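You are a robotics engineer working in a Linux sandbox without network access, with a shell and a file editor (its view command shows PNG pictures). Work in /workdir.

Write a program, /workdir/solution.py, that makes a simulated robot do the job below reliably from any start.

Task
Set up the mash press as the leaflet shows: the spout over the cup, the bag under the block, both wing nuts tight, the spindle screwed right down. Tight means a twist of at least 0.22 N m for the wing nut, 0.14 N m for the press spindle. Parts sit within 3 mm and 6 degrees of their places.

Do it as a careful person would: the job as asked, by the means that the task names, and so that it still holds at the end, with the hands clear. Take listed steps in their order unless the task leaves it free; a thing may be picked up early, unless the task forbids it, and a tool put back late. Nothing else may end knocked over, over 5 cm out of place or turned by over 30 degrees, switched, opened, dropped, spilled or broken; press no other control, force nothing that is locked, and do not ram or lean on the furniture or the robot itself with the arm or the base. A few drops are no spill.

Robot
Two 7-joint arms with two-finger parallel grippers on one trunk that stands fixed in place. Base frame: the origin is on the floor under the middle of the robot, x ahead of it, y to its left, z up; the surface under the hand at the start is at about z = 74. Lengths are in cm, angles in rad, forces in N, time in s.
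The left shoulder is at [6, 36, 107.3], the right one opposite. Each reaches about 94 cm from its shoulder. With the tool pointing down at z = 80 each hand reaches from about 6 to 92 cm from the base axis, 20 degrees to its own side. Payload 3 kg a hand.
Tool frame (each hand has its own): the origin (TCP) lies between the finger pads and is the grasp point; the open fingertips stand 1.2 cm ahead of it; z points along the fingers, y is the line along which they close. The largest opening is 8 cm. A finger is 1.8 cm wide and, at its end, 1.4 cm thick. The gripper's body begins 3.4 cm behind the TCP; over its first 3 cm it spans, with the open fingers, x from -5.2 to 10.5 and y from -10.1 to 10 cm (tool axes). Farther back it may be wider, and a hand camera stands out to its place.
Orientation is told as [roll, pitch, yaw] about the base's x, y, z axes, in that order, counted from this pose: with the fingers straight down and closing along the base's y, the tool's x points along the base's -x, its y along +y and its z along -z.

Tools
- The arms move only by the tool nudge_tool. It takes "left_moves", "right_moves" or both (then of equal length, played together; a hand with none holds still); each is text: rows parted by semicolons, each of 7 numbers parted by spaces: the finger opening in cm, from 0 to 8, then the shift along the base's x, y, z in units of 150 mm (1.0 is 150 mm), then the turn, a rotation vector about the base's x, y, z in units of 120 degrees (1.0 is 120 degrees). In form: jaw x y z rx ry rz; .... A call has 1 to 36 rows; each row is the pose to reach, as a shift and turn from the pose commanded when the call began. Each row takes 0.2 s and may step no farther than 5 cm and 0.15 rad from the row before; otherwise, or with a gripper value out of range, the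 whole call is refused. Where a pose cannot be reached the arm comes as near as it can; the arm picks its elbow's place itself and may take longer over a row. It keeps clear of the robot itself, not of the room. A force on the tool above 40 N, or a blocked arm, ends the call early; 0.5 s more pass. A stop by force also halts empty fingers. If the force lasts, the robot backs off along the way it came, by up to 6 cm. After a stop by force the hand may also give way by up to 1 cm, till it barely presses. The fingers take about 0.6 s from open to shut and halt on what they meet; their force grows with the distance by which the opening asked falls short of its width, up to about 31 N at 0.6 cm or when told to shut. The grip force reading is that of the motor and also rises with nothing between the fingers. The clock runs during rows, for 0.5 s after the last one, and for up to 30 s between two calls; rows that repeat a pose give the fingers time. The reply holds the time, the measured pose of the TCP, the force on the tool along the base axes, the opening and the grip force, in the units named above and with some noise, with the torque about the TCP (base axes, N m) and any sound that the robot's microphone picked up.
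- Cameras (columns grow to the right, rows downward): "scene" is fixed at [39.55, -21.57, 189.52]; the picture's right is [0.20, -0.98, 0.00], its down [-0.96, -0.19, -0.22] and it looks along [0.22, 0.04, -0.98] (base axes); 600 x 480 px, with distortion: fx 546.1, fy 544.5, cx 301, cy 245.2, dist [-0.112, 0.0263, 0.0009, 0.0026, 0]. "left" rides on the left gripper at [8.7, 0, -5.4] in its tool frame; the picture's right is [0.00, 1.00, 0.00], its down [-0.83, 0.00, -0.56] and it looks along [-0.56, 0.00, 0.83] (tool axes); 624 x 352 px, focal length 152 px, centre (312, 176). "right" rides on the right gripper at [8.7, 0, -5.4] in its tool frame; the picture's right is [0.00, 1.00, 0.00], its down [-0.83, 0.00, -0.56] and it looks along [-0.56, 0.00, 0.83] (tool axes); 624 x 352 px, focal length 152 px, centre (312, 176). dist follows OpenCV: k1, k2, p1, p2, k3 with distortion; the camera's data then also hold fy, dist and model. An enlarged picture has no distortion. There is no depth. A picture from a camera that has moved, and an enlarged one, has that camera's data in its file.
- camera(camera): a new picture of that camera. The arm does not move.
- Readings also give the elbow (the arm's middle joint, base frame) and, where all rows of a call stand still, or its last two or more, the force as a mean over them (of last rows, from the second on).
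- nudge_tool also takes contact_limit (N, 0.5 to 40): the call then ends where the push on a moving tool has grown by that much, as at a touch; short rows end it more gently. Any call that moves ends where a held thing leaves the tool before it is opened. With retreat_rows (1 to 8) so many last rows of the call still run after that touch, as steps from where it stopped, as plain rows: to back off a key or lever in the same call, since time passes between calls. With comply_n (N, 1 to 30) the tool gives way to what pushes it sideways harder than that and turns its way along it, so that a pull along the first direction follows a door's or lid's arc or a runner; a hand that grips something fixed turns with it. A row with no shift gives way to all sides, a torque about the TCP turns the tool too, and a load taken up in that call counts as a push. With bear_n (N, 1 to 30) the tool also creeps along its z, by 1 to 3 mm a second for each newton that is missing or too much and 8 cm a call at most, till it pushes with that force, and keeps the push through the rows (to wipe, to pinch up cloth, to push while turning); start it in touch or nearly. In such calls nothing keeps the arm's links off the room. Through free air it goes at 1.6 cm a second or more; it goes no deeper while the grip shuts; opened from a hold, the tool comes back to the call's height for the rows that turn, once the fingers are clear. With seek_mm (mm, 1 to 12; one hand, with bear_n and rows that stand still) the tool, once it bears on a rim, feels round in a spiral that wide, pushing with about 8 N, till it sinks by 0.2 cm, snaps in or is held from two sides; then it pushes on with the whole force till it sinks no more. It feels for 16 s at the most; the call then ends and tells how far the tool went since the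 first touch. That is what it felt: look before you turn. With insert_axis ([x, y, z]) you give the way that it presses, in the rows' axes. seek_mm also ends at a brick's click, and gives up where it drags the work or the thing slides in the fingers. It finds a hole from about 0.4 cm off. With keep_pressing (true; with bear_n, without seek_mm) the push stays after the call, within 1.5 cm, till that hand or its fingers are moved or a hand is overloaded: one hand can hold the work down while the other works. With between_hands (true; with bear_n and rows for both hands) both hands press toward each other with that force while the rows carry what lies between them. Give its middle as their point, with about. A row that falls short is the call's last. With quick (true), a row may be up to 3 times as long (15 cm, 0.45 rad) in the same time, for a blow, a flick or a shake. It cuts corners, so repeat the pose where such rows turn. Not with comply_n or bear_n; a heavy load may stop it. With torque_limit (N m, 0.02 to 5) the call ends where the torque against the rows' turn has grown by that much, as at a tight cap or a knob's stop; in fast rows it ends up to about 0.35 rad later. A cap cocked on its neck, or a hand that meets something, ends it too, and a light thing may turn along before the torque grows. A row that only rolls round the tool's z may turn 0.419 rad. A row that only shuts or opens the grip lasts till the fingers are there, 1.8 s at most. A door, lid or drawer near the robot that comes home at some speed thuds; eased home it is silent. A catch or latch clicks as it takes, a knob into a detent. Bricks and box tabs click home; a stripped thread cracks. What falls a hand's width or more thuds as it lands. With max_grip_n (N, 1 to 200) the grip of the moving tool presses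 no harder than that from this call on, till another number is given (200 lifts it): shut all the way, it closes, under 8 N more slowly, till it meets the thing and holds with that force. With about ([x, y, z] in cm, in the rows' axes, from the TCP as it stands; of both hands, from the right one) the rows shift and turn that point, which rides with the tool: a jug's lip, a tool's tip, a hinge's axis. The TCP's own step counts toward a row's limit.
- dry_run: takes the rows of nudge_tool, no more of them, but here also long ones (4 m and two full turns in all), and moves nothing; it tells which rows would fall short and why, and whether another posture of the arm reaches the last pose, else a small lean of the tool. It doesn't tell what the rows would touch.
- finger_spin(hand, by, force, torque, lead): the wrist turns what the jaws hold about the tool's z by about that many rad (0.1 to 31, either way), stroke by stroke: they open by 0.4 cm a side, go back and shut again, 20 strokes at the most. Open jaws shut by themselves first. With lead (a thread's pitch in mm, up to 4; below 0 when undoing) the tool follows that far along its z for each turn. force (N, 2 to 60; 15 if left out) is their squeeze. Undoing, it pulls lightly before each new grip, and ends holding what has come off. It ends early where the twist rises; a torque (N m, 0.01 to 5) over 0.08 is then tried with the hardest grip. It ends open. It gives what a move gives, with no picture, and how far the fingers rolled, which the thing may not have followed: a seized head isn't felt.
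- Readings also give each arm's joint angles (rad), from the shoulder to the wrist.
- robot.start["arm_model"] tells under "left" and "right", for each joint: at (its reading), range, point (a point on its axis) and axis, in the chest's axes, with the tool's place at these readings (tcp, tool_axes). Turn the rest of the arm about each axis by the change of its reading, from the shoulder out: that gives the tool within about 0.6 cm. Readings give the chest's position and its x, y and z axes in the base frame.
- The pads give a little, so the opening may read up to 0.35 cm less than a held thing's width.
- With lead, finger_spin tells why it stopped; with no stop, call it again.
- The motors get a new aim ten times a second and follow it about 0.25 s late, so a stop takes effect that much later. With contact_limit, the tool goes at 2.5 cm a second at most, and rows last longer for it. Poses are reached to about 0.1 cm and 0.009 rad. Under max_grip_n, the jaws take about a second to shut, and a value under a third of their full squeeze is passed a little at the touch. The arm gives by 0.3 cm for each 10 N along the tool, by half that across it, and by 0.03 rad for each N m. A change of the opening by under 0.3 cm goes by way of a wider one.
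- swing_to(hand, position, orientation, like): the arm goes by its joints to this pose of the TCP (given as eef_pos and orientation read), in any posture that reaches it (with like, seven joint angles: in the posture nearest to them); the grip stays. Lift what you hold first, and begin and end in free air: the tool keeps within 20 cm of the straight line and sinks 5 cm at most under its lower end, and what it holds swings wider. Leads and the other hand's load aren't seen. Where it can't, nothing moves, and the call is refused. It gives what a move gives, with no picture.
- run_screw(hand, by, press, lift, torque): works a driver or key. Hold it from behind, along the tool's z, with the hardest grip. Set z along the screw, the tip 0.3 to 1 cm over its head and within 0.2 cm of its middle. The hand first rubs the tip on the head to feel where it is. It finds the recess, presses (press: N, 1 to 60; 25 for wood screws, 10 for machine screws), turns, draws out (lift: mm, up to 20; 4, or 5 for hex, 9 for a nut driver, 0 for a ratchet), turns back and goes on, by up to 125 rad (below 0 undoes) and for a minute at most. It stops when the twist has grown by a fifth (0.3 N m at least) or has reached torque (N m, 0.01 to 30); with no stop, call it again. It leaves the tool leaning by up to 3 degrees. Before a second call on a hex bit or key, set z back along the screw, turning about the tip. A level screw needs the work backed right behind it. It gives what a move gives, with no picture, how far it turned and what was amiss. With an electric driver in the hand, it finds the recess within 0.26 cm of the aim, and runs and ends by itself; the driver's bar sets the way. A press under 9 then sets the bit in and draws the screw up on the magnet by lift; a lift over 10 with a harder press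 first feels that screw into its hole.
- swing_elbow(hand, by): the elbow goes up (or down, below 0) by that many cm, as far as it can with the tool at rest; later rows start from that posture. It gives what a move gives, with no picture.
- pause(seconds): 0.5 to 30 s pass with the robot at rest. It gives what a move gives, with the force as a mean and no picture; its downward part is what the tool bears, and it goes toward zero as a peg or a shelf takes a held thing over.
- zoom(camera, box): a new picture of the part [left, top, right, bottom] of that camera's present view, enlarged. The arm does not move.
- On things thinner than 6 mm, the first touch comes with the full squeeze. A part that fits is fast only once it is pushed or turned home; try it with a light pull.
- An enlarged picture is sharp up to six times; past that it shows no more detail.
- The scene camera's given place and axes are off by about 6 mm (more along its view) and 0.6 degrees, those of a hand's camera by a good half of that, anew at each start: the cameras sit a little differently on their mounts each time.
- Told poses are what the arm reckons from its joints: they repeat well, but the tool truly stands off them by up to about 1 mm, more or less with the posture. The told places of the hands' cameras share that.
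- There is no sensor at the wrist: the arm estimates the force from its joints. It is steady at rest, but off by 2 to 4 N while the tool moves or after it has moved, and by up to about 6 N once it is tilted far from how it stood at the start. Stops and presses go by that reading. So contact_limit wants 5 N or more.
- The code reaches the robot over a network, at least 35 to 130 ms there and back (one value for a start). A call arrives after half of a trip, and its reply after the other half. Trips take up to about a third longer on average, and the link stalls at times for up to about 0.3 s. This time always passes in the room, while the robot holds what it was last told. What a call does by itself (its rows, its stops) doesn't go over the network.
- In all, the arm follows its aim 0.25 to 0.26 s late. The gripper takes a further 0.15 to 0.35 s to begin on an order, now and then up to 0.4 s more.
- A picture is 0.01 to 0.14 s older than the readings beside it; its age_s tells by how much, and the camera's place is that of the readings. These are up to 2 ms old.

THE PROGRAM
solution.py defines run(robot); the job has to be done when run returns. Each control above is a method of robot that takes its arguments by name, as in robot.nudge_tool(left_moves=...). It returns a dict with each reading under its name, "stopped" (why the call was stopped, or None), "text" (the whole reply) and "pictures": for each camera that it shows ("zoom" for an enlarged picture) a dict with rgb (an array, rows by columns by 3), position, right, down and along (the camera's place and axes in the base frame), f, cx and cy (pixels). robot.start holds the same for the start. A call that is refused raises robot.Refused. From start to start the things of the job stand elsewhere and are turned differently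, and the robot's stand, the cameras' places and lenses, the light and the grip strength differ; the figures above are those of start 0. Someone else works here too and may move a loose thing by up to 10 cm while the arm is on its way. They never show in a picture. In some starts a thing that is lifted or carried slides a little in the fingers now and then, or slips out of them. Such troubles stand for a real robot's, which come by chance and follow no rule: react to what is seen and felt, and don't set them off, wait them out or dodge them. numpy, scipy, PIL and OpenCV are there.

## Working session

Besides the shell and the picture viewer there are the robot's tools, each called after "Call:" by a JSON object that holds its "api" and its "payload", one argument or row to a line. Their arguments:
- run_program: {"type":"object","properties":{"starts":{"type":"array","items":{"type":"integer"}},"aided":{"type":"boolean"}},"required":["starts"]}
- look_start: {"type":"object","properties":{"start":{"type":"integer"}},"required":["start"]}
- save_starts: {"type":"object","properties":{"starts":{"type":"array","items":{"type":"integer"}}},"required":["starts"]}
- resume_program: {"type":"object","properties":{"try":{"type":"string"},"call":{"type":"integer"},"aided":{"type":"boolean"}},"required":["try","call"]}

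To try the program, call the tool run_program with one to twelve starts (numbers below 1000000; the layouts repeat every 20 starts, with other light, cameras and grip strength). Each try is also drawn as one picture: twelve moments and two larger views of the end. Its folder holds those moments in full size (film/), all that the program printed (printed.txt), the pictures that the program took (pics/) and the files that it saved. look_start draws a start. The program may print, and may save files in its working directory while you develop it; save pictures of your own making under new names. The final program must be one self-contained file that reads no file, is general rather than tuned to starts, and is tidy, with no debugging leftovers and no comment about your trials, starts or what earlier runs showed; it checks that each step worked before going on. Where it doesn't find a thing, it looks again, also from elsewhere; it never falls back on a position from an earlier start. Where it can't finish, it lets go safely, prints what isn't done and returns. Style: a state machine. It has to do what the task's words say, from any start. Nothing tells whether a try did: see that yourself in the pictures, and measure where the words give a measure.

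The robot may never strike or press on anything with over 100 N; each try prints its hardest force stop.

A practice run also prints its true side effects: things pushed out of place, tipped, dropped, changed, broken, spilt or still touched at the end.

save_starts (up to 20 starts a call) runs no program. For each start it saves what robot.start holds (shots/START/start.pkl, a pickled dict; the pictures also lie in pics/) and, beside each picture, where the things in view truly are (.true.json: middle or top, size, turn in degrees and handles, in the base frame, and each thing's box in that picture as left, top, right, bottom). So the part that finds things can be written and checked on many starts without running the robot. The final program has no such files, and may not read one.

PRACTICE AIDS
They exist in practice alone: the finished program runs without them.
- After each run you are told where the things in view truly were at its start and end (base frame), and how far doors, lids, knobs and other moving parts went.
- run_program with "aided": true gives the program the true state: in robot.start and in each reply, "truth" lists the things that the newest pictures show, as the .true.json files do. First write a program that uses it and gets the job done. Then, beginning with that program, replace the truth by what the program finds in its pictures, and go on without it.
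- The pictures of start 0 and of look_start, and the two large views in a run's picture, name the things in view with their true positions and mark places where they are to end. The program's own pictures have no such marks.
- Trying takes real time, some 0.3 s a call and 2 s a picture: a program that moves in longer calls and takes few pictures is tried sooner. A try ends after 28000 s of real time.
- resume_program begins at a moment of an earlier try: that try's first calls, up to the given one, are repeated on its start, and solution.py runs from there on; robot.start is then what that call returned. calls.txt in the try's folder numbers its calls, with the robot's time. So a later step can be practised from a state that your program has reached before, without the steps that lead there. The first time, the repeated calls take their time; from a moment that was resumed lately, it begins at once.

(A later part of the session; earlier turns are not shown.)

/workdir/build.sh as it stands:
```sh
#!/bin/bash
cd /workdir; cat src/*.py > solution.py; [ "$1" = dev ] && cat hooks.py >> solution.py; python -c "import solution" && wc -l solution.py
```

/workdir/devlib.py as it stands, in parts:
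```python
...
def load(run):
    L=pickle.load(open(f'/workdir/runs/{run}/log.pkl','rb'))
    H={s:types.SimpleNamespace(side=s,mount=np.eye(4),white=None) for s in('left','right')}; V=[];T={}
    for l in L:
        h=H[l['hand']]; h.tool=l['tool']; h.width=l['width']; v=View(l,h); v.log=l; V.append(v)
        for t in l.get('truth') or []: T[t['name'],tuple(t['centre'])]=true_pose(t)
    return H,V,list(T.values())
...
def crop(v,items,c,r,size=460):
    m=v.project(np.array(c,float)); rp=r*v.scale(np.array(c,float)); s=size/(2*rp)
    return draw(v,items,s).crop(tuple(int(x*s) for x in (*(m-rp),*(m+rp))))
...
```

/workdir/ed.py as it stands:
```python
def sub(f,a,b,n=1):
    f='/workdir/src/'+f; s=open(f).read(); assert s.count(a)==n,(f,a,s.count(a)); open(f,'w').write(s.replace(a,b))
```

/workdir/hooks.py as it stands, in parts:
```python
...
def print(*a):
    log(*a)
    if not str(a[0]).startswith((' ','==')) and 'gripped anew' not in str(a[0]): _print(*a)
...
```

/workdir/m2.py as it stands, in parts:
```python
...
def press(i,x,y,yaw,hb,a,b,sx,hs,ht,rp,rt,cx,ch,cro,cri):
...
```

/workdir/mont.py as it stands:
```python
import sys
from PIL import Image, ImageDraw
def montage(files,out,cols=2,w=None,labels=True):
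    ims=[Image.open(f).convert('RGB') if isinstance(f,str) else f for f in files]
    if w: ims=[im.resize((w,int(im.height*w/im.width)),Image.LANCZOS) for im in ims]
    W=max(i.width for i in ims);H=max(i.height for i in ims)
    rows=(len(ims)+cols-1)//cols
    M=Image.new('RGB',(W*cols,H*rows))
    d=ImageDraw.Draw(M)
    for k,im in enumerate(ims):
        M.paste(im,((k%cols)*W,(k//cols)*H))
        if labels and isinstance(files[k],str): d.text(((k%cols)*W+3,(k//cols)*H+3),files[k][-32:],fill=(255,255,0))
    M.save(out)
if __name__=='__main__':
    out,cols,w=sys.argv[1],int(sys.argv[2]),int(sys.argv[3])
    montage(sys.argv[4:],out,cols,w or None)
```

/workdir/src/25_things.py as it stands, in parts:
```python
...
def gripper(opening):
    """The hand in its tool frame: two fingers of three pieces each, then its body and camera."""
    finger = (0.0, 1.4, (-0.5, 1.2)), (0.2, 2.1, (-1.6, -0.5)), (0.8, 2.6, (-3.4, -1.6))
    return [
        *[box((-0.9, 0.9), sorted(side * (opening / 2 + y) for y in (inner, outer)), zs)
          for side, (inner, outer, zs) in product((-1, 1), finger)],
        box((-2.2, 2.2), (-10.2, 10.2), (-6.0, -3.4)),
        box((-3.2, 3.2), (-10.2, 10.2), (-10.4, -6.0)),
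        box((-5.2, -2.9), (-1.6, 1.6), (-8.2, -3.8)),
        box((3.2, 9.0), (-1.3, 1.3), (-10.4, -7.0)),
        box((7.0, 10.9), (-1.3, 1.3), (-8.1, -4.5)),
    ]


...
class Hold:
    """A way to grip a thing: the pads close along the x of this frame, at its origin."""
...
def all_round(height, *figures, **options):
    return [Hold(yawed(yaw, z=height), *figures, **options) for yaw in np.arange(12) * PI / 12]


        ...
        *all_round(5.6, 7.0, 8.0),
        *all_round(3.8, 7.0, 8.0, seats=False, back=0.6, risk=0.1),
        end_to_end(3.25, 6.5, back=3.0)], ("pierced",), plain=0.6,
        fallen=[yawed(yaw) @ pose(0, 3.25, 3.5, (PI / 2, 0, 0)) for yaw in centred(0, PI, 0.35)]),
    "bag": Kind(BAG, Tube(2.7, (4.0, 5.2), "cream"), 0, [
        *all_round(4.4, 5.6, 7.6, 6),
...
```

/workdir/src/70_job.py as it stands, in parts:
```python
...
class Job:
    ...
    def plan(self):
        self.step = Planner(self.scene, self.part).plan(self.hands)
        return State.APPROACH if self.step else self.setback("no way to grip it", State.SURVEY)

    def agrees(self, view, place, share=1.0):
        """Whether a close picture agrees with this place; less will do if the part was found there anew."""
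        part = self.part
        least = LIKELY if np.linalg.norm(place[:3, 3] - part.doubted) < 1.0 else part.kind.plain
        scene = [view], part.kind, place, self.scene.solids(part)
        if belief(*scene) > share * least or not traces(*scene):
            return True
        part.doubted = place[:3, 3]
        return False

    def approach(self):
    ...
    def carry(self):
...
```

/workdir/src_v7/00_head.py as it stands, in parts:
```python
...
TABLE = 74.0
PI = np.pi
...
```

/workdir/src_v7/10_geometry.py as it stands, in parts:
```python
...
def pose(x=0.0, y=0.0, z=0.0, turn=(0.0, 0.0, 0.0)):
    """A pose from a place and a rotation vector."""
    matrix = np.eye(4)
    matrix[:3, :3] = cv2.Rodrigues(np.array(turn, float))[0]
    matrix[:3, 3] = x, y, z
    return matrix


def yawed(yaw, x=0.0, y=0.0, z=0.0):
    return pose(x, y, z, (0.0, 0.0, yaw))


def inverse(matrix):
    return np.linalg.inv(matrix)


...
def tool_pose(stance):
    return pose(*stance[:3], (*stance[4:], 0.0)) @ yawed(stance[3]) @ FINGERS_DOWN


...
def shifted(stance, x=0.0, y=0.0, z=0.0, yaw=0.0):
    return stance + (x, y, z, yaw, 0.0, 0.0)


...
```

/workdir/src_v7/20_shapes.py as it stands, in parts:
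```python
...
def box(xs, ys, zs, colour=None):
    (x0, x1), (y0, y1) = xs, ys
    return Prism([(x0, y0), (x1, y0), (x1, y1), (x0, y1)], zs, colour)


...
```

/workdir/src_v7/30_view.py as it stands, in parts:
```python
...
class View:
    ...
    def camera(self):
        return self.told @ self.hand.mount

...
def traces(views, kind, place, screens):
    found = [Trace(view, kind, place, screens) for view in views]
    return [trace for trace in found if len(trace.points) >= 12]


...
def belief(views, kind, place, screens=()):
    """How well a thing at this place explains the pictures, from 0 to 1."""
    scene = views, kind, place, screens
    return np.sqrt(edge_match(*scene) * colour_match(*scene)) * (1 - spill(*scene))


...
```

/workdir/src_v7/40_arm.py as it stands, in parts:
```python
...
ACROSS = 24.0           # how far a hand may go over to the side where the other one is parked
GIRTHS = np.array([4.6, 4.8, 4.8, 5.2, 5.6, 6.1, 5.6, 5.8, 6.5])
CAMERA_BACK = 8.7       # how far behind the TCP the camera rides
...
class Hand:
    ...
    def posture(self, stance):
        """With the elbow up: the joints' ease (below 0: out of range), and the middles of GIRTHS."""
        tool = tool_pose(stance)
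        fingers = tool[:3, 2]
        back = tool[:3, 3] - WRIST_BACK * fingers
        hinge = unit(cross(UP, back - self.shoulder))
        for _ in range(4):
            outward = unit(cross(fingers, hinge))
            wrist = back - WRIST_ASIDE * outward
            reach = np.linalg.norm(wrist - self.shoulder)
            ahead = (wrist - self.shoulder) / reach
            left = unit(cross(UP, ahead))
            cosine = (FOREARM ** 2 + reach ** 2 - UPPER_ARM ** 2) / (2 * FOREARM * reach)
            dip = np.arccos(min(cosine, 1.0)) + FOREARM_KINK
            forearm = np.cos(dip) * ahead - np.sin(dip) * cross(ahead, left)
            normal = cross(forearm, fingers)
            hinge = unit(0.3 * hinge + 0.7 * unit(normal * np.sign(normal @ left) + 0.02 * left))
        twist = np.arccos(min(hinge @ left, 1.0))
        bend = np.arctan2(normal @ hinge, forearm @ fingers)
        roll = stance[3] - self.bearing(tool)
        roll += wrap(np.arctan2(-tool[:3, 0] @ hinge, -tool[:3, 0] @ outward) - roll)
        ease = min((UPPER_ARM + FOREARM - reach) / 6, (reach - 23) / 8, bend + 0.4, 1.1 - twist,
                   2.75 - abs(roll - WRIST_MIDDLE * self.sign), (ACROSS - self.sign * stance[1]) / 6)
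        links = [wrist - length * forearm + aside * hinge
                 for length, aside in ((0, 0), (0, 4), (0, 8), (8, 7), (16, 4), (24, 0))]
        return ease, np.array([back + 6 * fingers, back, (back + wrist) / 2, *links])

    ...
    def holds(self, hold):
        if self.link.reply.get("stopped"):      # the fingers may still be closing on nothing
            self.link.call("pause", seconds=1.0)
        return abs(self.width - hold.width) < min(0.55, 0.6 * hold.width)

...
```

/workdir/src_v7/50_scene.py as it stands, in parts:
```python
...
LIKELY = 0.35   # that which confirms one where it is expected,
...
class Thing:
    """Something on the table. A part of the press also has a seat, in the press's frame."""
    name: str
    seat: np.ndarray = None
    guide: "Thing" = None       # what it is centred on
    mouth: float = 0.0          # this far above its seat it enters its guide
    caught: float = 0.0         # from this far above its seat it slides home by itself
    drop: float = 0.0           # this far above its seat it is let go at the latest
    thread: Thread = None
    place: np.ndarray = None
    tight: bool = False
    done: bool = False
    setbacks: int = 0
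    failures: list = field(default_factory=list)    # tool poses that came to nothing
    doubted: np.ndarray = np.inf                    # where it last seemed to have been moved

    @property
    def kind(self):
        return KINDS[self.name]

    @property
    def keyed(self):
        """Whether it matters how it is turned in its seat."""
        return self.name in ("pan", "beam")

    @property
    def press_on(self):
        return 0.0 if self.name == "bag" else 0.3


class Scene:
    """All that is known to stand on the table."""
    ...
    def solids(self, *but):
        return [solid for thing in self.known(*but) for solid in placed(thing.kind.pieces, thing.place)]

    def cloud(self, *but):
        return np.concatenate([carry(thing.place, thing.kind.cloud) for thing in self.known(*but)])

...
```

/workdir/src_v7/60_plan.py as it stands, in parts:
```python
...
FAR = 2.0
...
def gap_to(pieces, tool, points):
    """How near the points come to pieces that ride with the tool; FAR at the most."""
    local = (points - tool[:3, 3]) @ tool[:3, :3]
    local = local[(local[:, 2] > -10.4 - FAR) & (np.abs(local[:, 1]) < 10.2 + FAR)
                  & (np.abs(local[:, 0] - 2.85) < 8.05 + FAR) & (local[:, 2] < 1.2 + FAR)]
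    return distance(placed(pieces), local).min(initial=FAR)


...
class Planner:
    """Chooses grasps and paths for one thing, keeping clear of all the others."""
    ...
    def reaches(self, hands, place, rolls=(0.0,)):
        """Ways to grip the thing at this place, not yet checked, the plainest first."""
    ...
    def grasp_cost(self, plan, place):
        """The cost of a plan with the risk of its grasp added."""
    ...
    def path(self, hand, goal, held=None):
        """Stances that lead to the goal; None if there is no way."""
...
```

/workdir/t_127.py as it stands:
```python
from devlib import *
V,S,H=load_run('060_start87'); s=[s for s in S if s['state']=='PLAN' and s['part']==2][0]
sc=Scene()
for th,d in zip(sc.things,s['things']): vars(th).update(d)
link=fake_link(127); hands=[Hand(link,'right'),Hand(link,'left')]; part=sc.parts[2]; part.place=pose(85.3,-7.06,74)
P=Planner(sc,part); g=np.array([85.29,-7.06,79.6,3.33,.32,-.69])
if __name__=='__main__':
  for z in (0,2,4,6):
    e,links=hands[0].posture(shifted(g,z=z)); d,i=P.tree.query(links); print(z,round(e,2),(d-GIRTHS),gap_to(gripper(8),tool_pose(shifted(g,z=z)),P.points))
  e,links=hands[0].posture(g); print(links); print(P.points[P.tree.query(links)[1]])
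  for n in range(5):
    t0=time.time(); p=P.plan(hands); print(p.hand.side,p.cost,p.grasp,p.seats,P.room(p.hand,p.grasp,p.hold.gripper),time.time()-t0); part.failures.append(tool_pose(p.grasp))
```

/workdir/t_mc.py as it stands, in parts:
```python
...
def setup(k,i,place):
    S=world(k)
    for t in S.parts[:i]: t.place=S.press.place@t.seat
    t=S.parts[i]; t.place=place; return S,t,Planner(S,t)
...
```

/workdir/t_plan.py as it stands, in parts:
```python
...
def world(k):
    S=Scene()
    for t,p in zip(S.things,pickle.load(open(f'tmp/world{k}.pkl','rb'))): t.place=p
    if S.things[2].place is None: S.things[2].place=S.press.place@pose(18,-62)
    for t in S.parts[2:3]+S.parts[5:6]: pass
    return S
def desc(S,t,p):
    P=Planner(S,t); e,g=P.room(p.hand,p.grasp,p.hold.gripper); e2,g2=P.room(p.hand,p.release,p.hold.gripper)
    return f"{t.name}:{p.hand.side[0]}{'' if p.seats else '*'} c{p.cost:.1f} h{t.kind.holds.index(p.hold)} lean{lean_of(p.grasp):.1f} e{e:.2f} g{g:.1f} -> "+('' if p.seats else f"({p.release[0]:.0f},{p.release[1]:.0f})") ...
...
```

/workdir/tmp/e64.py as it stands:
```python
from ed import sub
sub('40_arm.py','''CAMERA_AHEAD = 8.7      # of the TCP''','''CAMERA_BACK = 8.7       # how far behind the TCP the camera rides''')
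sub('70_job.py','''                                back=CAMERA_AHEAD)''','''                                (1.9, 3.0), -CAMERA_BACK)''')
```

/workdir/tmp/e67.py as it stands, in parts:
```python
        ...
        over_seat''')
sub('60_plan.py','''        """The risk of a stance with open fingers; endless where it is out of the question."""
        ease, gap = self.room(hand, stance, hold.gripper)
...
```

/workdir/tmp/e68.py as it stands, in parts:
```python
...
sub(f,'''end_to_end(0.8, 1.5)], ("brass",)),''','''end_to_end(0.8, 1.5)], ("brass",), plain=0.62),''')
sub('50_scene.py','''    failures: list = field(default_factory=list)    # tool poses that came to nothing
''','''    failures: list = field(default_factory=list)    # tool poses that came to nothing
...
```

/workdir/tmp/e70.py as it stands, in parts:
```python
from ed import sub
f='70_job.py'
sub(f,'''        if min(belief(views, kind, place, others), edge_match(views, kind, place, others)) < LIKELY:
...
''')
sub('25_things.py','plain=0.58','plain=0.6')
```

Call:
{"api": "resume_program", "payload": {
  "try": "062_start127",
  "call": 102,
  "aided": true
}}

```text
start 127: the program ran to its end; ended at 266 s after 18 calls; force stops 1, the hardest at 40 N; side effects: mp basket is still touched; picture: runs/065_start127/film.png
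truly, at the start (base frame, cm): drip cup middle [53.5, 1.1, 75.8], turned 135.0 degrees; drip pan middle [57.5, 16.1, 75.0], turned 60.0 degrees; perforated barrel middle [84.5, -0.8, 77.3], turned 7.0 degrees; cassava mash bag middle [80.9, 9.3, 76.6], turned 28.0 degrees; pressing block middle [83.7, -24.5, 75.8], turned -83.0 degrees; cross beam middle [56.5, -28.5, 75.4], turned -27.0 degrees; wing nut middle [71.0, -34.2, 75.2], turned 154.0 degrees; wing nut middle [49.8, -42.6, 75.2], turned 164.0 degrees; press spindle middle [71.4, -45.2, 75.5], turned 23.0 degrees; new millstone middle [64.6, -57.5, 76.5], turned -80.0 degrees
truly, at the end (base frame, cm): drip cup middle [62.0, -14.1, 76.4], turned 82.0 degrees; drip pan middle [70.3, -14.0, 79.5], turned -89.0 degrees; perforated barrel middle [85.1, -6.5, 88.7], turned 6.0 degrees; cassava mash bag middle [80.9, 9.3, 76.6], turned 28.0 degrees; pressing block middle [83.7, -24.5, 75.8], turned -83.0 degrees; cross beam middle [56.5, -28.5, 75.4], turned -27.0 degrees; wing nut middle [71.0, -34.2, 75.2], turned 154.0 degrees; wing nut middle [49.8, -42.6, 75.2], turned 164.0 degrees; press spindle middle [71.4, -45.2, 75.5], turned 23.0 degrees; leaflet middle [99.4, -14.0, 87.3], turned -90.0 degrees; spindle holder middle [78.0, -43.5, 75.8], turned -90.0 degrees
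start [85.27 -6.91 79.62  3.33  0.33 -0.69] [0.6, -1.9, -1.6] [0.4, 0.25, -0.03] 7.99 [36.89, -26.59, 111.92] None []
open up 2 [85.29 -7.02 80.02  3.33  0.33 -0.69] [-2.6, -1.0, -0.8] [0.22, 0.05, -0.21] 7.99 [36.9, -26.61, 112.3] stopped in row 1 (right hand): the force on the tool passed its limit at 40 N (the readings are from after the stop); the commanded pose is now the measured one []
open up 4 [85.23 -6.91 83.61  3.33  0.33 -0.69] [-0.3, -2.3, -2.2] [0.42, 0.07, 0.03] 7.99 [36.3, -26.79, 115.09] None []
open up 6 [85.26 -6.9  85.68  3.33  0.34 -0.69] [-0.1, -3.0, -2.1] [0.52, 0.1, -0.07] 7.99 [36.07, -27.1, 116.5] None []
open up 9 [85.24 -6.88 88.61  3.33  0.34 -0.69] [-0.6, -1.6, -1.7] [0.36, 0.15, -0.19] 7.99 [35.5, -27.41, 118.51] None []
open up 12 [85.24 -6.93 91.59  3.33  0.34 -0.69] [-1.5, -0.6, -2.3] [0.32, -0.01, -0.24] 7.99 [34.8, -27.7, 120.31] None []
open down 9 [85.25 -6.91 88.6   3.33  0.34 -0.69] [-1.1, -0.2, -2.2] [0.29, 0.11, -0.27] 7.99 [35.51, -27.49, 118.5] None []
open down 6 [85.28 -6.87 85.57  3.33  0.33 -0.69] [-1.2, -1.5, -0.6] [0.35, 0.07, -0.12] 7.99 [35.98, -26.82, 116.4] None []
open down 3 [85.28 -6.9  82.61  3.33  0.33 -0.69] [-0.5, -1.3, -1.2] [0.26, 0.18, -0.1] 7.99 [36.5, -26.8, 114.32] None []
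open down 0 [85.33 -6.96 79.65  3.33  0.34 -0.69] [-0.3, -0.9, -1.2] [0.22, 0.14, -0.03] 7.99 [37.0, -26.9, 111.9] None []
shut 10 [85.33 -6.94 79.69  3.33  0.34 -0.69] [0.0, -1.1, -1.0] [0.2, 0.04, -0.01] 7.29 [37.0, -26.81, 111.9] None []
pause [85.33 -6.94 79.7   3.33  0.34 -0.69] [-0.1, -0.7, -0.3] [0.18, 0.01, -0.03] 7.29 [37.0, -26.81, 111.9] None []
held up 1 [85.26 -6.93 80.66  3.33  0.33 -0.69] [-0.4, -1.5, -1.5] [0.28, 0.11, -0.06] 6.99 [36.89, -26.89, 112.79] None []
held up 2 [85.29 -6.93 81.65  3.33  0.33 -0.69] [-1.4, -2.2, -3.4] [0.32, 0.11, -0.13] 6.99 [36.8, -26.91, 113.59] None []
held up 4 [85.27 -6.9  83.58  3.33  0.33 -0.69] [-2.8, -1.4, -2.5] [0.35, -0.01, -0.18] 6.99 [36.49, -27.1, 115.0] None []
held up 6 [85.26 -6.86 85.58  3.32  0.33 -0.69] [-0.8, -3.2, -2.8] [0.53, 0.04, -0.04] 6.99 [36.0, -26.99, 116.5] None []
held up 9 [85.24 -6.92 88.62  3.32  0.33 -0.69] [-1.2, -1.9, -2.5] [0.37, -0.02, -0.17] 6.99 [35.28, -27.0, 118.5] None []
held up 12 [85.28 -6.86 91.59  3.32  0.33 -0.69] [-1.3, -1.5, -3.1] [0.37, 0.0, -0.15] 6.99 [34.72, -27.3, 120.31] None []
```

```bash
cd /workdir && cp solution_062.py solution.py; for f in $(grep -l "passed its limit at 4" runs/0[4-6]*/log.txt); do echo "=== $f"; grep -n -m3 -B2 "passed its limit at 4" $f | cut -c1-210 | sed 's/stopped in row/row/; s/the force on the tool passed.*//' ; done | head -90
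```

```text
=== runs/043_start20/log.txt
120-   held [63.81 11.38 76.86] tilt 89.5 | true [63.7, 11.3, 76.7] yaw -69.0 tilt 91 err [0.11 0.08 0.16] bias 0.30 change [-0.19 -0.18 -0.   -2.25 -0.36 -0.69]
121-== CARRY bag @86 t=243
122:   #87 t=254 l n36 p=[44.99, -37.3, 111.92] o=[0.117, 0.944, 2.213] F=[2.1, -0.1, -1.7] Tz=0.01 w=5.71 el=129 q5=-0.5 row 28 (left hand): 
=== runs/047_start34/log.txt
550-   #461 t=897 r n5 p=[76.99, -8.79, 102.81] o=[0.105, -0.796, 1.885] F=[0.7, -2.2, -2.4] Tz=0.08 w=4.87 el=117 q1=-0.1 q5=0.2 
551-   #462 t=899 r n19 p=[77.11, -8.85, 101.57] o=[0.092, -0.796, 1.894] F=[4.1, 0.2, -3.4] Tz=0.28 w=4.87 el=117 q1=-0.1 q5=0.2 row 8 (right hand): the force on the tool changed by as much as was a
552:   #464 t=914 r n3 p=[77.01, -8.87, 98.58] o=[0.075, -0.805, 1.909] F=[-4.0, -2.5, -1.8] Tz=0.09 w=4.89 el=117 q1=-0.1 q5=0.2 row 3 (right hand): 
=== runs/059_start82/log.txt
432-   #363 t=717 r n19 p=[66.83, -33.45, 91.97] o=[-0.003, -0.152, 1.323] F=[0.7, -1.3, -0.1] Tz=0.03 w=4.41 el=134 q1=0.3 q5=0.4 
433-   #364 elbow swing_elbow [24.69, -32.99, 133.9] q5=0.4 None
434:   #365 t=720 r n4 p=[66.74, -33.47, 86.47] o=[0.0, -0.15, 1.326] F=[1.1, -1.3, -0.9] Tz=-0.01 w=4.41 el=132 q1=0.3 q5=0.4 row 3 (right hand): 
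```

```bash
cd /workdir && ls runs/065_start127/film runs/062_start127/film; python3 - <<'E'
from PIL import Image
import glob
fs=sorted(glob.glob('runs/062_start127/film/*'))
ims=[Image.open(f).convert('RGB') for f in fs]
print([i.size for i in ims])
E
```

```text
runs/062_start127/film:
00_0s.png
01_42s.png
02_113s.png
03_165s.png
04_236s.png
05_351s.png
06_540s.png
07_757s.png
08_1003s.png
09_1173s.png
10_1371s.png
11_1574s.png

runs/065_start127/film:
00_0s.png
01_12s.png
02_31s.png
03_55s.png
04_100s.png
05_113s.png
06_140s.png
07_156s.png
08_186s.png
09_210s.png
10_251s.png
11_266s.png
[(640, 400), (640, 400), (640, 400), (640, 400), (640, 400), (640, 400), (640, 400), (640, 400), (640, 400), (640, 400), (640, 400), (640, 400)]
```

```bash
cd /workdir && python3 - <<'E'
from PIL import Image
a=Image.open('runs/065_start127/film/11_266s.png').convert('RGB').crop((140,60,340,260)).resize((600,600),Image.BICUBIC)
b=Image.open('runs/062_start127/film/04_236s.png').convert('RGB').crop((140,60,340,260)).resize((600,600),Image.BICUBIC)
o=Image.new('RGB',(1200,600)); o.paste(a,(0,0)); o.paste(b,(600,0)); o.save('tmp/v.png')
E
```

```text
(no output)
```

View /workdir/tmp/v.png

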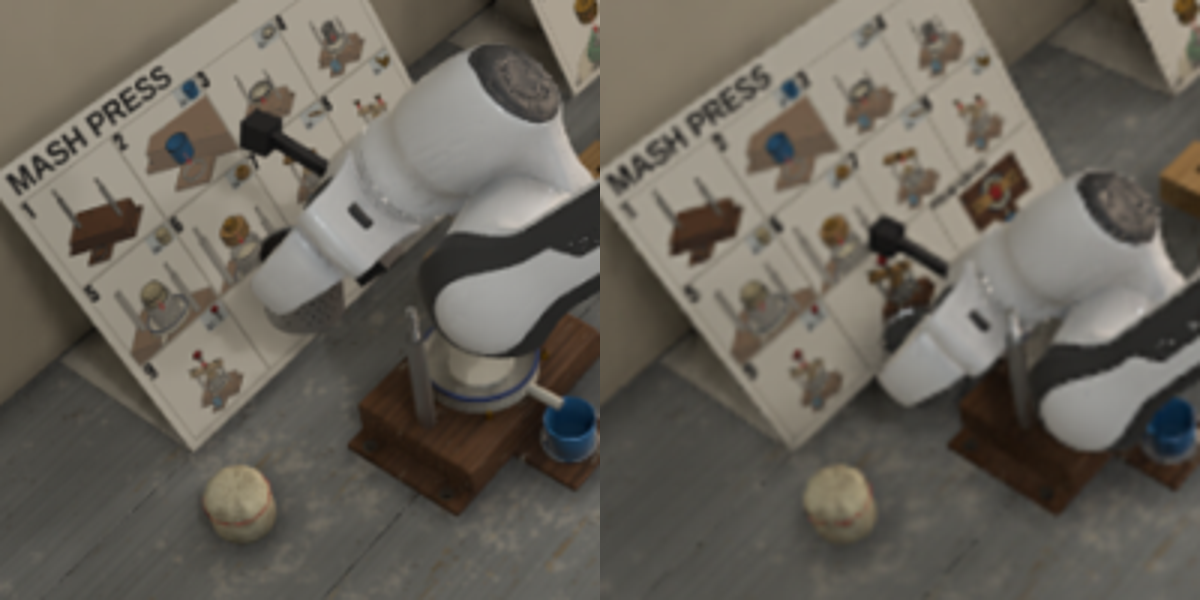

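```bash
cd /workdir && cat > tmp/e71.py <<'E'
from ed import sub
sub('40_arm.py', "GIRTHS = np.array([4.6, 4.8, 4.8, 5.2, 5.6, 6.1, 5.6, 5.8, 6.5])",
 "FLANGE = np.array([(0.0, -5.6, -13.0), (0.0, 0.0, -14.7)])      # its bulge and its middle, in the tool frame\n"
 "GIRTHS = np.array([3.2, 4.6, 4.8, 4.8, 5.2, 5.6, 6.1, 5.6, 5.8, 6.5])")
sub('40_arm.py', "np.array([back + 6 * fingers, back, (back + wrist) / 2, *links])", "np.array([*carry(tool, FLANGE), back, (back + wrist) / 2, *links])")
sub('25_things.py', """        *all_round(3.8, 7.0, 8.0, seats=False, back=0.6, risk=0.1),
""", """        *all_round(3.8, 7.0, 8.0, seats=False, back=0.6, risk=0.1),
        *[Hold(yawed(yaw) @ pose(3.35, z=6.0), 0.35, 1.6, seats=False, risk=2.0)
          for yaw in np.arange(24) * PI / 12],
""")
sub('50_scene.py', """    doubted: np.ndarray = np.inf                    # where it last seemed to have been moved
""", """    doubts: list = field(default_factory=list)      # places that a close picture did not bear out
""")
sub('70_job.py', '''        """Whether a close picture agrees with this place; less will do if the part was found there anew."""
        part = self.part
        least = LIKELY if np.linalg.norm(place[:3, 3] - part.doubted) < 1.0 else part.kind.plain
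        scene = [view], part.kind, place, self.scene.solids(part)
        if belief(*scene) > share * least or not traces(*scene):
            return True
        part.doubted = place[:3, 3]
        return False
''', '''        """Whether a close picture agrees with this place; less will do each time it is found there anew."""
        part, middle = self.part, carry(place, self.part.kind.skin).mean(axis=0)
        doubts = sum(np.linalg.norm(middle - doubt) < 1.0 for doubt in part.doubts)
        scene = [view], part.kind, place, self.scene.solids(part)
        if belief(*scene) > share * (LIKELY / doubts if doubts else part.kind.plain) or not traces(*scene):
            return True
        part.doubts.append(middle)
        return False
''')
E
PYTHONPATH=. python3 tmp/e71.py && cat > t_127d.py <<'E'
from t_127 import *
e,links=hands[0].posture(g); print('old grasp',P.tree.query(links)[0]-GIRTHS)
for n in range(5):
    t0=time.time(); p=P.plan(hands); e,links=p.hand.posture(p.grasp); print(p.hand.side,round(p.cost,1),part.kind.holds.index(p.hold),p.grasp,p.release,(P.tree.query(links)[0]-GIRTHS)[:7],round(time.time()-t0)); part.failures.append(tool_pose(p.grasp))
E
python3 t_127d.py
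```

```text
old grasp [-0.23  1.21  1.84  2.26  3.01  2.54  3.15  9.47 15.02 18.33]
right 4.3 41 [ 84.43 -10.3   80.     2.88  -0.12  -0.43] [50.76  4.87 80.    1.31 -0.43  0.12] [4.97 1.69 1.5  1.07 2.9  0.81 0.77] 6
right 4.5 34 [82.4  -5.38 80.    1.05  0.13 -0.07] [51.1   5.67 80.    1.05  0.13 -0.07] [9.26 4.38 6.25 3.53 2.1  0.77 1.34] 5
right 4.9 41 [ 84.43 -10.3   80.     2.88  -0.12  -0.43] [50.76  4.87 80.    1.31 -0.43  0.12] [4.97 1.69 1.5  1.07 2.9  0.81 0.77] 5
right 5.1 43 [ 86.17 -10.3   80.     3.4    0.16  -0.58] [50.76  4.87 80.    1.31 -0.58  0.16] [1.67 3.67 3.35 1.76 0.91 2.28 0.65] 6
right 5.1 34 [82.4  -5.38 80.    1.05  0.13 -0.07] [51.1   5.67 80.    1.05  0.13 -0.07] [9.26 4.38 6.25 3.53 2.1  0.77 1.34] 5
```

```bash
cd /workdir && cat > t_cmp.py <<'E'
import sys,glob
from multiprocessing import Pool
import t_plan
from t_plan import *
def one(k):
    S=world(k); out=[]
    for t in S.parts:
        for n in range(4):
            t0=time.time(); p=Planner(S,t).plan(hands)
            if p is None: out.append(f'{k} {t.name} NO PLAN'); break
            out.append(f'{k} '+desc(S,t,p)); t.place=tool_pose(p.release)@p.held
            if p.seats: break
        t.place=S.press.place@t.seat
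    return out
if __name__=='__main__':
    with Pool(2) as p: open(sys.argv[1],'w').write('\n'.join(sum(p.map(one,range(20),1),[]))+'\n')
E
time timeout 280 python3 t_cmp.py tmp/plans8.txt; mv src src_new; cp -r src_v7 src; time timeout 280 python3 t_cmp.py tmp/plans7.txt; rm -r src; mv src_new src; diff tmp/plans7.txt tmp/plans8.txt; wc -l tmp/plans?.txt
```

```text
0 tmp/plans7.txt
0 tmp/plans8.txt
0 total
real	4m40.018s
user	0m1.289s
sys	0m0.123s

real	4m40.025s
user	0m1.401s
sys	0m0.150s
```

```bash
cd /workdir; pkill -f t_cmp; diff -r src src_v7 | grep -c '^[<>]'; cat > t_bulge.py <<'E'
from devlib import *
out=[]; n=0
for d in sorted(glob.glob('runs/04[5-9]*')+glob.glob('runs/05*')+glob.glob('runs/06[01]*')):
    if not os.path.exists(d+'/snaps.pkl'): continue
    for s in pickle.load(open(d+'/snaps.pkl','rb')):
        if s['state']!='GRIP' or not s['step']: continue
        sc=Scene()
        for th,x in zip(sc.things,s['things']): vars(th).update(x)
        part=sc.parts[s['part']]; pts=sc.cloud(part); n+=1
        for key in('grasp','release'):
            st=s['step'][key]; c=carry(tool_pose(st),FLANGE[0]); g=min(np.linalg.norm(pts-c,axis=1).min(),c[2]-TABLE)-GIRTHS[0]
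            if g<3.5: out.append((round(g,1),d[5:],part.name,key,st))
print(n); out.sort(key=lambda o:o[0])
for o in out[:16]: print(*o)
E
timeout 200 python3 t_bulge.py
```

```text
19
747
0.0 049_start66 barrel grasp [82.31 -3.77 79.6  -0.26 -0.12 -0.43]
0.2 046_start46 barrel grasp [82.41 -3.84 79.6  -0.26 -0.12 -0.44]
0.2 060_start86 barrel grasp [82.51 -3.87 79.6  -0.25 -0.11 -0.44]
0.5 056_start62 nut grasp [ 61.4  -38.92  75.75   1.62  -0.6   -0.03]
0.5 059_start83 nut grasp [ 68.57 -28.71  75.8    1.83  -0.     0.  ]
1.5 047_start28 barrel grasp [84.11 -1.33 79.6  -0.27 -0.12 -0.43]
1.5 060_start88 barrel grasp [84.13 -1.16 79.6  -0.25 -0.11 -0.44]
1.6 049_start48 barrel grasp [84.3  -1.34 79.6  -0.27 -0.12 -0.43]
1.6 058_start68 barrel grasp [84.16 -1.18 79.6  -0.25 -0.11 -0.44]
1.9 060_start87 barrel grasp [84.53 -0.64 79.6  -0.26 -0.11 -0.44]
2.0 061_start94 nut grasp [ 73.95 -25.44  75.8    1.86  -0.     0.  ]
2.1 046_start47 barrel grasp [84.64 -0.81 79.6  -0.27 -0.12 -0.43]
2.1 047_start27 barrel grasp [84.68 -0.77 79.6  -0.27 -0.12 -0.43]
2.1 057_start67 barrel grasp [84.7  -0.79 79.6  -0.26 -0.11 -0.44]
2.4 059_start83 nut grasp [ 59.28 -23.76  75.5    1.55  -0.     0.  ]
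2.5 047_start23 nut grasp [ 59.38 -23.83  75.5    1.56  -0.     0.  ]
```

```bash
cd /workdir && cat > t_cmp2.py <<'E'
from t_mc import *
def two(c):
    k,i=c; S,t,P=setup(k,i,world(k).parts[i].place); t0=time.time(); p=P.plan(hands)
    e,l=p.hand.posture(p.grasp)
    return f"{k} "+desc(S,t,p)+f' {p.grasp} {(P.tree.query(l)[0]-GIRTHS)[:7].round(1)} {time.time()-t0:.0f}s'
if __name__=='__main__':
    with Pool(2) as p: print('\n'.join(p.map(two,[(6,2),(7,2),(8,2),(3,2),(15,2),(17,2),(11,2),(3,6),(3,7),(14,6)],1)))
E
timeout 200 python3 t_cmp2.py
```

```text
6 barrel:r* c2.9 h35 lean0.1 e0.35 g0.6 -> (51,7) yaw1.1 lean0.1 e0.78 g2.0 [79.12 -2.32 80.    1.14  0.14 -0.06] [7.8 1.6 4.1 1.8 1.4 1.8 3.8] 6s
7 barrel:l* c1.9 h5 lean0.4 e0.16 g1.8 -> (54,4) yaw-0.8 lean0.4 e1.02 g2.0 [84.43 -0.79 79.6  -3.4  -0.12 -0.43] [ 9.   4.4  4.6  5.1  6.8  9.6 11.4] 4s
8 barrel:l* c1.9 h5 lean0.4 e0.16 g1.3 -> (54,4) yaw-1.2 lean0.4 e0.84 g2.0 [83.95 -1.32 79.6  -3.31 -0.07 -0.44] [ 9.5  3.1  3.3  4.1  6.2  8.7 11.4] 4s
3 barrel:l* c1.0 h3 lean0.3 e0.53 g2.0 -> (54,6) yaw-2.3 lean0.3 e0.64 g2.0 [81.78  4.46 79.6  -0.78 -0.21 -0.21] [ 5.9 10.1 11.6 11.3 11.8 13.5 12.4] 5s
15 barrel:r c0.3 h4 lean0.1 e0.50 g1.3 ->  yaw1.0 lean0.1 e0.97 g1.5 [ 78.69 -17.29  79.6   -0.49   0.07   0.13] [ 7.6  9.2 11.3  9.1  6.   4.9  3.2] 3s
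17 barrel:r c0.6 h4 lean0.1 e0.40 g1.0 ->  yaw1.0 lean0.1 e0.97 g1.5 [ 79.07 -14.46  79.6   -0.67   0.09   0.12] [ 8.4  9.5 11.6  8.6  6.3  4.   3.1] 3s
11 barrel:r c0.4 h9 lean0.0 e0.67 g0.7 ->  yaw0.8 lean0.0 e1.09 g1.5 [ 78.55 -12.06  79.6    0.75  -0.     0.  ] [8.3 6.6 8.3 5.1 2.8 1.3 1.6] 2s
3 nut:r c1.0 h0 lean0.0 e0.77 g0.4 ->  yaw0.6 lean0.0 e1.10 g1.0 [ 59.37 -23.67  75.5    1.56  -0.     0.  ] [ 2.3  6.3  6.9 11.  14.8 15.2 15.1] 1s
3 nut:r c1.0 h0 lean0.0 e0.93 g0.4 ->  yaw0.8 lean0.0 e1.10 g1.0 [ 68.24 -29.89  75.5    0.4   -0.     0.  ] [8.3 2.  3.  5.4 8.4 6.6 5.4] 1s
14 nut:r* c0.3 h3 lean0.0 e0.54 g1.1 -> (54,-22) yaw-0.2 lean0.0 e0.69 g2.0 [ 73.81 -25.47  75.8   -1.27  -0.     0.  ] [7.6 2.2 3.4 5.6 8.5 6.7 6. ] 7s
```

```bash
cd /workdir && cat > t_bulge2.py <<'E'
from t_127 import *
def near(pts,st):
    loc=carry(inverse(tool_pose(st)),pts); d=np.linalg.norm(loc-FLANGE[0],axis=1); k=np.argsort(d)[:400]
    sel=[]
    for i in k:
        if d[i]<5 and all(np.linalg.norm(loc[i]-loc[j])>1.2 for j in sel): sel.append(i)
    for i in sel[:7]: print('    ',loc[i],round(d[i],2))
print('127'); near(P.points,g); print('127 +.5'); near(P.points,shifted(g,z=.5))
for run in('049_start66','060_start86','060_start88'):
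    for s in pickle.load(open(f'runs/{run}/snaps.pkl','rb')):
        if s['state']=='GRIP' and s['part']==2:
            sc=Scene()
            for th,x in zip(sc.things,s['things']): vars(th).update(x)
            print(run); near(sc.cloud(sc.parts[2]),s['step']['grasp']); break
E
python3 t_bulge2.py
```

```text
127
     [ -2.18  -5.92 -15.  ] 2.97
     [ -3.15  -5.76 -13.95] 3.29
     [ -1.49  -6.21 -16.33] 3.7
     [ -3.96  -5.05 -13.27] 4.01
     [ -2.9   -5.19 -15.83] 4.07
     [ -3.05  -6.67 -15.63] 4.17
     [ -3.89  -4.97 -14.81] 4.34
127 +.5
     [ -2.51  -5.83 -14.63] 3.0
     [ -1.82  -6.13 -15.97] 3.53
     [ -3.48  -5.68 -13.58] 3.53
     [ -1.05  -6.07 -16.91] 4.07
     [ -3.23  -5.11 -15.46] 4.09
     [ -3.39  -6.58 -15.27] 4.19
     [ -4.29  -4.96 -12.91] 4.34
049_start66
     [  3.19  -4.97 -13.09] 3.25
     [  2.9   -5.02 -14.59] 3.36
     [  2.49  -5.27 -15.71] 3.7
     [  3.81  -5.06 -11.8 ] 4.04
     [  4.15  -5.74 -13.55] 4.19
     [  4.17  -4.25 -13.57] 4.42
     [  4.95  -5.64 -12.34] 4.99
060_start86
     [  3.35  -4.86 -13.17] 3.43
     [  3.06  -4.9  -14.67] 3.56
     [  2.65  -5.15 -15.79] 3.88
     [  3.97  -4.94 -11.87] 4.18
     [  4.31  -5.62 -13.63] 4.36
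     [  4.33  -4.12 -13.64] 4.62
060_start88
     [  4.22  -7.5  -13.59] 4.67
     [  3.92  -7.65 -15.08] 4.89
```

```bash
cd /workdir && cp src_v7/40_arm.py src/40_arm.py && cat > tmp/e72.py <<'E'
from ed import sub
sub('25_things.py', "two fingers of three pieces each, then its body and camera.", "two fingers of three pieces each, then body, camera and flange.")
sub('25_things.py', """        box((7.0, 10.9), (-1.3, 1.3), (-8.1, -4.5)),
""", """        box((7.0, 10.9), (-1.3, 1.3), (-8.1, -4.5)),
        box((-2.3, 2.3), (-8.8, 0.0), (-15.8, -10.4)),
""")
sub('60_plan.py', "local[:, 2] > -10.4 - FAR", "local[:, 2] > -15.8 - FAR")
E
PYTHONPATH=. python3 tmp/e72.py; sed -i "s/e,links=hands\[0\].posture(g); print('old grasp'.*/print('old grasp',gap_to(gripper(8),tool_pose(g),P.points))/" t_127d.py; python3 t_127d.py;  timeout 200 python3 t_cmp2.py; grep -n "gripper\b\|gripper(" src/*.py | grep -v "^src/25"
```

```text
old grasp -0.12283978353571445
right 4.3 41 [ 84.43 -10.3   80.     2.88  -0.12  -0.43] [50.76  4.87 80.    1.31 -0.43  0.12] [1.69 1.5  1.07 2.9  0.81 0.77 8.31] 5
right 4.5 34 [82.4  -5.38 80.    1.05  0.13 -0.07] [51.1   5.67 80.    1.05  0.13 -0.07] [4.38 6.25 3.53 2.1  0.77 1.34 7.19] 5
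right 4.9 41 [ 84.43 -10.3   80.     2.88  -0.12  -0.43] [50.76  4.87 80.    1.31 -0.43  0.12] [1.69 1.5  1.07 2.9  0.81 0.77 8.31] 5
right 5.1 43 [ 86.17 -10.3   80.     3.4    0.16  -0.58] [50.76  4.87 80.    1.31 -0.58  0.16] [3.67 3.35 1.76 0.91 2.28 0.65 7.61] 5
right 5.1 34 [82.4  -5.38 80.    1.05  0.13 -0.07] [51.1   5.67 80.    1.05  0.13 -0.07] [4.38 6.25 3.53 2.1  0.77 1.34 7.19] 4
6 barrel:r* c2.9 h35 lean0.1 e0.35 g0.6 -> (51,7) yaw1.1 lean0.1 e0.78 g2.0 [79.12 -2.32 80.    1.14  0.14 -0.06] [1.6 4.1 1.8 1.4 1.8 3.8 9.7] 5s
7 barrel:l* c1.9 h5 lean0.4 e0.16 g1.8 -> (54,4) yaw-0.8 lean0.4 e1.02 g2.0 [84.43 -0.79 79.6  -3.4  -0.12 -0.43] [ 4.4  4.6  5.1  6.8  9.6 11.4 16.6] 4s
8 barrel:l* c1.9 h5 lean0.4 e0.16 g1.3 -> (54,4) yaw-2.8 lean0.4 e0.71 g2.0 [83.95 -1.32 79.6  -0.17 -0.07 -0.44] [ 3.1  3.3  4.1  6.2  8.7 11.4 15.9] 4s
3 barrel:l* c1.0 h3 lean0.3 e0.53 g2.0 -> (54,6) yaw-2.3 lean0.3 e0.64 g2.0 [81.78  4.46 79.6  -0.78 -0.21 -0.21] [10.1 11.6 11.3 11.8 13.5 12.4 20.2] 5s
15 barrel:r c0.3 h4 lean0.1 e0.50 g1.3 ->  yaw1.0 lean0.1 e0.97 g1.5 [ 78.69 -17.29  79.6   -0.49   0.07   0.13] [ 9.2 11.3  9.1  6.   4.9  3.2  7.5] 3s
17 barrel:r c0.6 h4 lean0.1 e0.40 g1.0 ->  yaw1.0 lean0.1 e0.97 g1.5 [ 79.07 -14.46  79.6   -0.67   0.09   0.12] [ 9.5 11.6  8.6  6.3  4.   3.1  6.9] 3s
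11 barrel:r c0.4 h9 lean0.0 e0.67 g0.7 ->  yaw0.8 lean0.0 e1.09 g1.5 [ 78.55 -12.06  79.6    0.75  -0.     0.  ] [6.6 8.3 5.1 2.8 1.3 1.6 6.8] 2s
3 nut:r c1.0 h0 lean0.0 e0.77 g0.4 ->  yaw0.6 lean0.0 e1.10 g1.0 [ 59.37 -23.67  75.5    1.56  -0.     0.  ] [ 6.3  6.9 11.  14.8 15.2 15.1 20.9] 1s
3 nut:r c1.0 h0 lean0.0 e0.93 g0.4 ->  yaw0.8 lean0.0 e1.10 g1.0 [ 68.24 -29.89  75.5    0.4   -0.     0.  ] [ 2.   3.   5.4  8.4  6.6  5.4 12.2] 1s
14 nut:r* c0.2 h3 lean0.0 e1.07 g1.1 -> (54,-22) yaw1.9 lean0.0 e0.69 g2.0 [ 73.81 -25.47  75.8    1.87  -0.     0.  ] [ 2.2  3.4  5.6  8.5  6.7  6.  13.8] 6s
src/30_view.py:35:        self.fingers = placed(gripper(hand.width)[:7], self.tool)
src/40_arm.py:28:    """One arm with its gripper and camera."""
src/60_plan.py:88:        ease, gap = self.room(hand, stance, hold.gripper)
src/60_plan.py:90:            gap = min(gap, gap_to(hold.gripper, tool_pose(shifted(stance, z=rise)), self.points) - 0.2)
src/60_plan.py:105:                lift = max(hold.floor + 0.25 - lowest(hold.gripper[:6], tool), 0.0)
src/60_plan.py:122:        if np.isinf(cost) or gap_to(plan.hold.gripper, tool_pose(plan.grasp), own) < 0.1:
src/60_plan.py:177:        falls = np.maximum(bottoms - TABLE + 0.45 - lowest(plan.hold.gripper, tools), 0.0)
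src/60_plan.py:227:        start, pieces = hand.stance, gripper(max(hand.jaw, hand.width))
```

```bash
cd /workdir && cat > t_l6.py <<'E'
from t_mc import *
for k in (6,7):
    S,t,P=setup(k,2,world(k).parts[2].place); ok=[]
    for p in P.reaches(hands,t.place):
        c=P.grasp_cost(p,t.place)
        if np.isfinite(c): ok.append((c,p))
    ok.sort(key=lambda o:o[0]); print(k)
    for c,p in ok[:8]:
        e,l=p.hand.posture(p.grasp); G=p.hold.gripper
        print(p.hand.side,round(c,2),t.kind.holds.index(p.hold),p.grasp,round(e,2),round((P.tree.query(l)[0]-GIRTHS).min(),1),np.array([gap_to(G,tool_pose(shifted(p.grasp,z=z)),P.points) for z in (0,3,6,9,12)]),np.array([gap_to(G[:-1],tool_pose(shifted(p.grasp,z=z)),P.points) for z in (0,3,6,9,12)]))
E
python3 t_l6.py; grep -h -A3 "== PLAN barrel" runs/060_start86/log.txt runs/060_start87/log.txt | grep plan
```

```text
6
right 2.75 35 [79.12 -2.32 80.    1.14  0.14 -0.06] 0.35 1.4 [0.86 1.17 1.62 2.   2.  ] [0.86 1.17 1.62 2.   2.  ]
left 2.88 30 [82.73 -0.43 80.   -3.31 -0.08 -0.44] 0.42 3.1 [1.16 1.44 1.84 2.   2.  ] [1.16 1.44 1.84 2.   2.  ]
right 3.11 34 [79.58 -1.58 80.    0.88  0.12 -0.1 ] 0.29 1.0 [0.87 0.87 0.87 1.27 1.67] [0.87 0.87 0.87 1.27 1.67]
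left 3.14 31 [81.85 -0.39 80.    0.09  0.03 -0.3 ] 0.14 2.7 [2. 2. 2. 2. 2.] [2. 2. 2. 2. 2.]
left 3.15 30 [82.73 -0.43 80.   -0.17 -0.05 -0.3 ] 0.1 4.1 [1.7 2.  2.  2.  2. ] [1.7 2.  2.  2.  2. ]
left 3.16 31 [81.85 -0.39 80.   -3.05  0.03 -0.3 ] 0.14 2.7 [2. 2. 2. 2. 2.] [2. 2. 2. 2. 2.]
right 3.19 41 [80.75 -6.77 80.   -0.43 -0.06 -0.14] 0.35 0.9 [0.7  0.96 0.96 1.36 1.68] [0.7  0.96 0.96 1.36 1.68]
left 3.19 30 [82.73 -0.43 80.   -3.31 -0.05 -0.3 ] 0.1 4.1 [1.7 2.  2.  2.  2. ] [1.7 2.  2.  2.  2. ]
7
left 1.1 5 [84.43 -0.79 79.6  -3.4  -0.15 -0.58] 0.39 3.5 [1.04 1.02 1.25 2.   2.  ] [1.04 1.02 1.25 2.   2.  ]
left 1.22 5 [84.43 -0.79 79.6  -3.4  -0.12 -0.43] 0.16 4.4 [1.77 2.   2.   2.   2.  ] [1.77 2.   2.   2.   2.  ]
left 1.31 5 [84.43 -0.79 79.6  -0.26 -0.12 -0.43] 0.16 4.4 [0.97 2.   2.   2.   2.  ] [1.77 2.   2.   2.   2.  ]
left 1.39 6 [84.43 -0.79 79.6   0.    0.   -0.45] 0.06 2.8 [1.28 2.   2.   2.   2.  ] [1.28 2.   2.   2.   2.  ]
left 1.42 6 [84.43 -0.79 79.6  -3.14  0.   -0.45] 0.06 2.8 [1.28 2.   2.   2.   2.  ] [1.28 2.   2.   2.   2.  ]
left 1.53 3 [84.43 -0.79 79.6  -0.78 -0.32 -0.32] 0.11 7.6 [0.76 1.58 1.58 1.65 1.99] [0.76 1.58 1.58 1.65 1.99]
left 1.8 3 [84.43 -0.79 79.6  -0.78 -0.42 -0.43] 0.32 7.7 [0.44 1.23 1.58 1.58 1.99] [0.44 1.23 1.58 1.58 1.99]
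left 1.92 6 [84.43 -0.79 79.6   0.    0.   -0.6 ] 0.27 1.1 [0.95 1.47 2.   2.   2.  ] [1.28 1.85 2.   2.   2.  ]
   plan left hold 5 cost 3.3 grasp [82.28 -3.88 79.6  -0.25 -0.11 -0.44] release [54.    4.   79.6  -2.34 -0.32  0.31] seats False tipped 0.00>0.00 cpu 2.9
   plan right hold 10 cost 0.0 grasp [54.1   4.17 79.6   1.05 -0.    0.  ] release [ 72.07 -14.01  84.55   0.85  -0.     0.  ] seats True tipped 0.00>0.00 cpu 0.8
   plan left hold 5 cost 1.9 grasp [84.43 -0.75 79.6  -0.26 -0.12 -0.43] release [54.    4.   79.6  -2.36 -0.32  0.32] seats False tipped 0.00>0.00 cpu 3.1
   plan right hold 10 cost 0.0 grasp [54.05  4.04 79.6   1.05 -0.    0.  ] release [ 72.06 -13.92  84.55   0.79  -0.     0.  ] seats True tipped 0.00>0.00 cpu 0.7
```

```bash
cd /workdir && cat dev.json; echo '{"stop":["PLAN","bag"]}' > dev.json; ./build.sh dev
```

```text
{}
2090 solution.py
```

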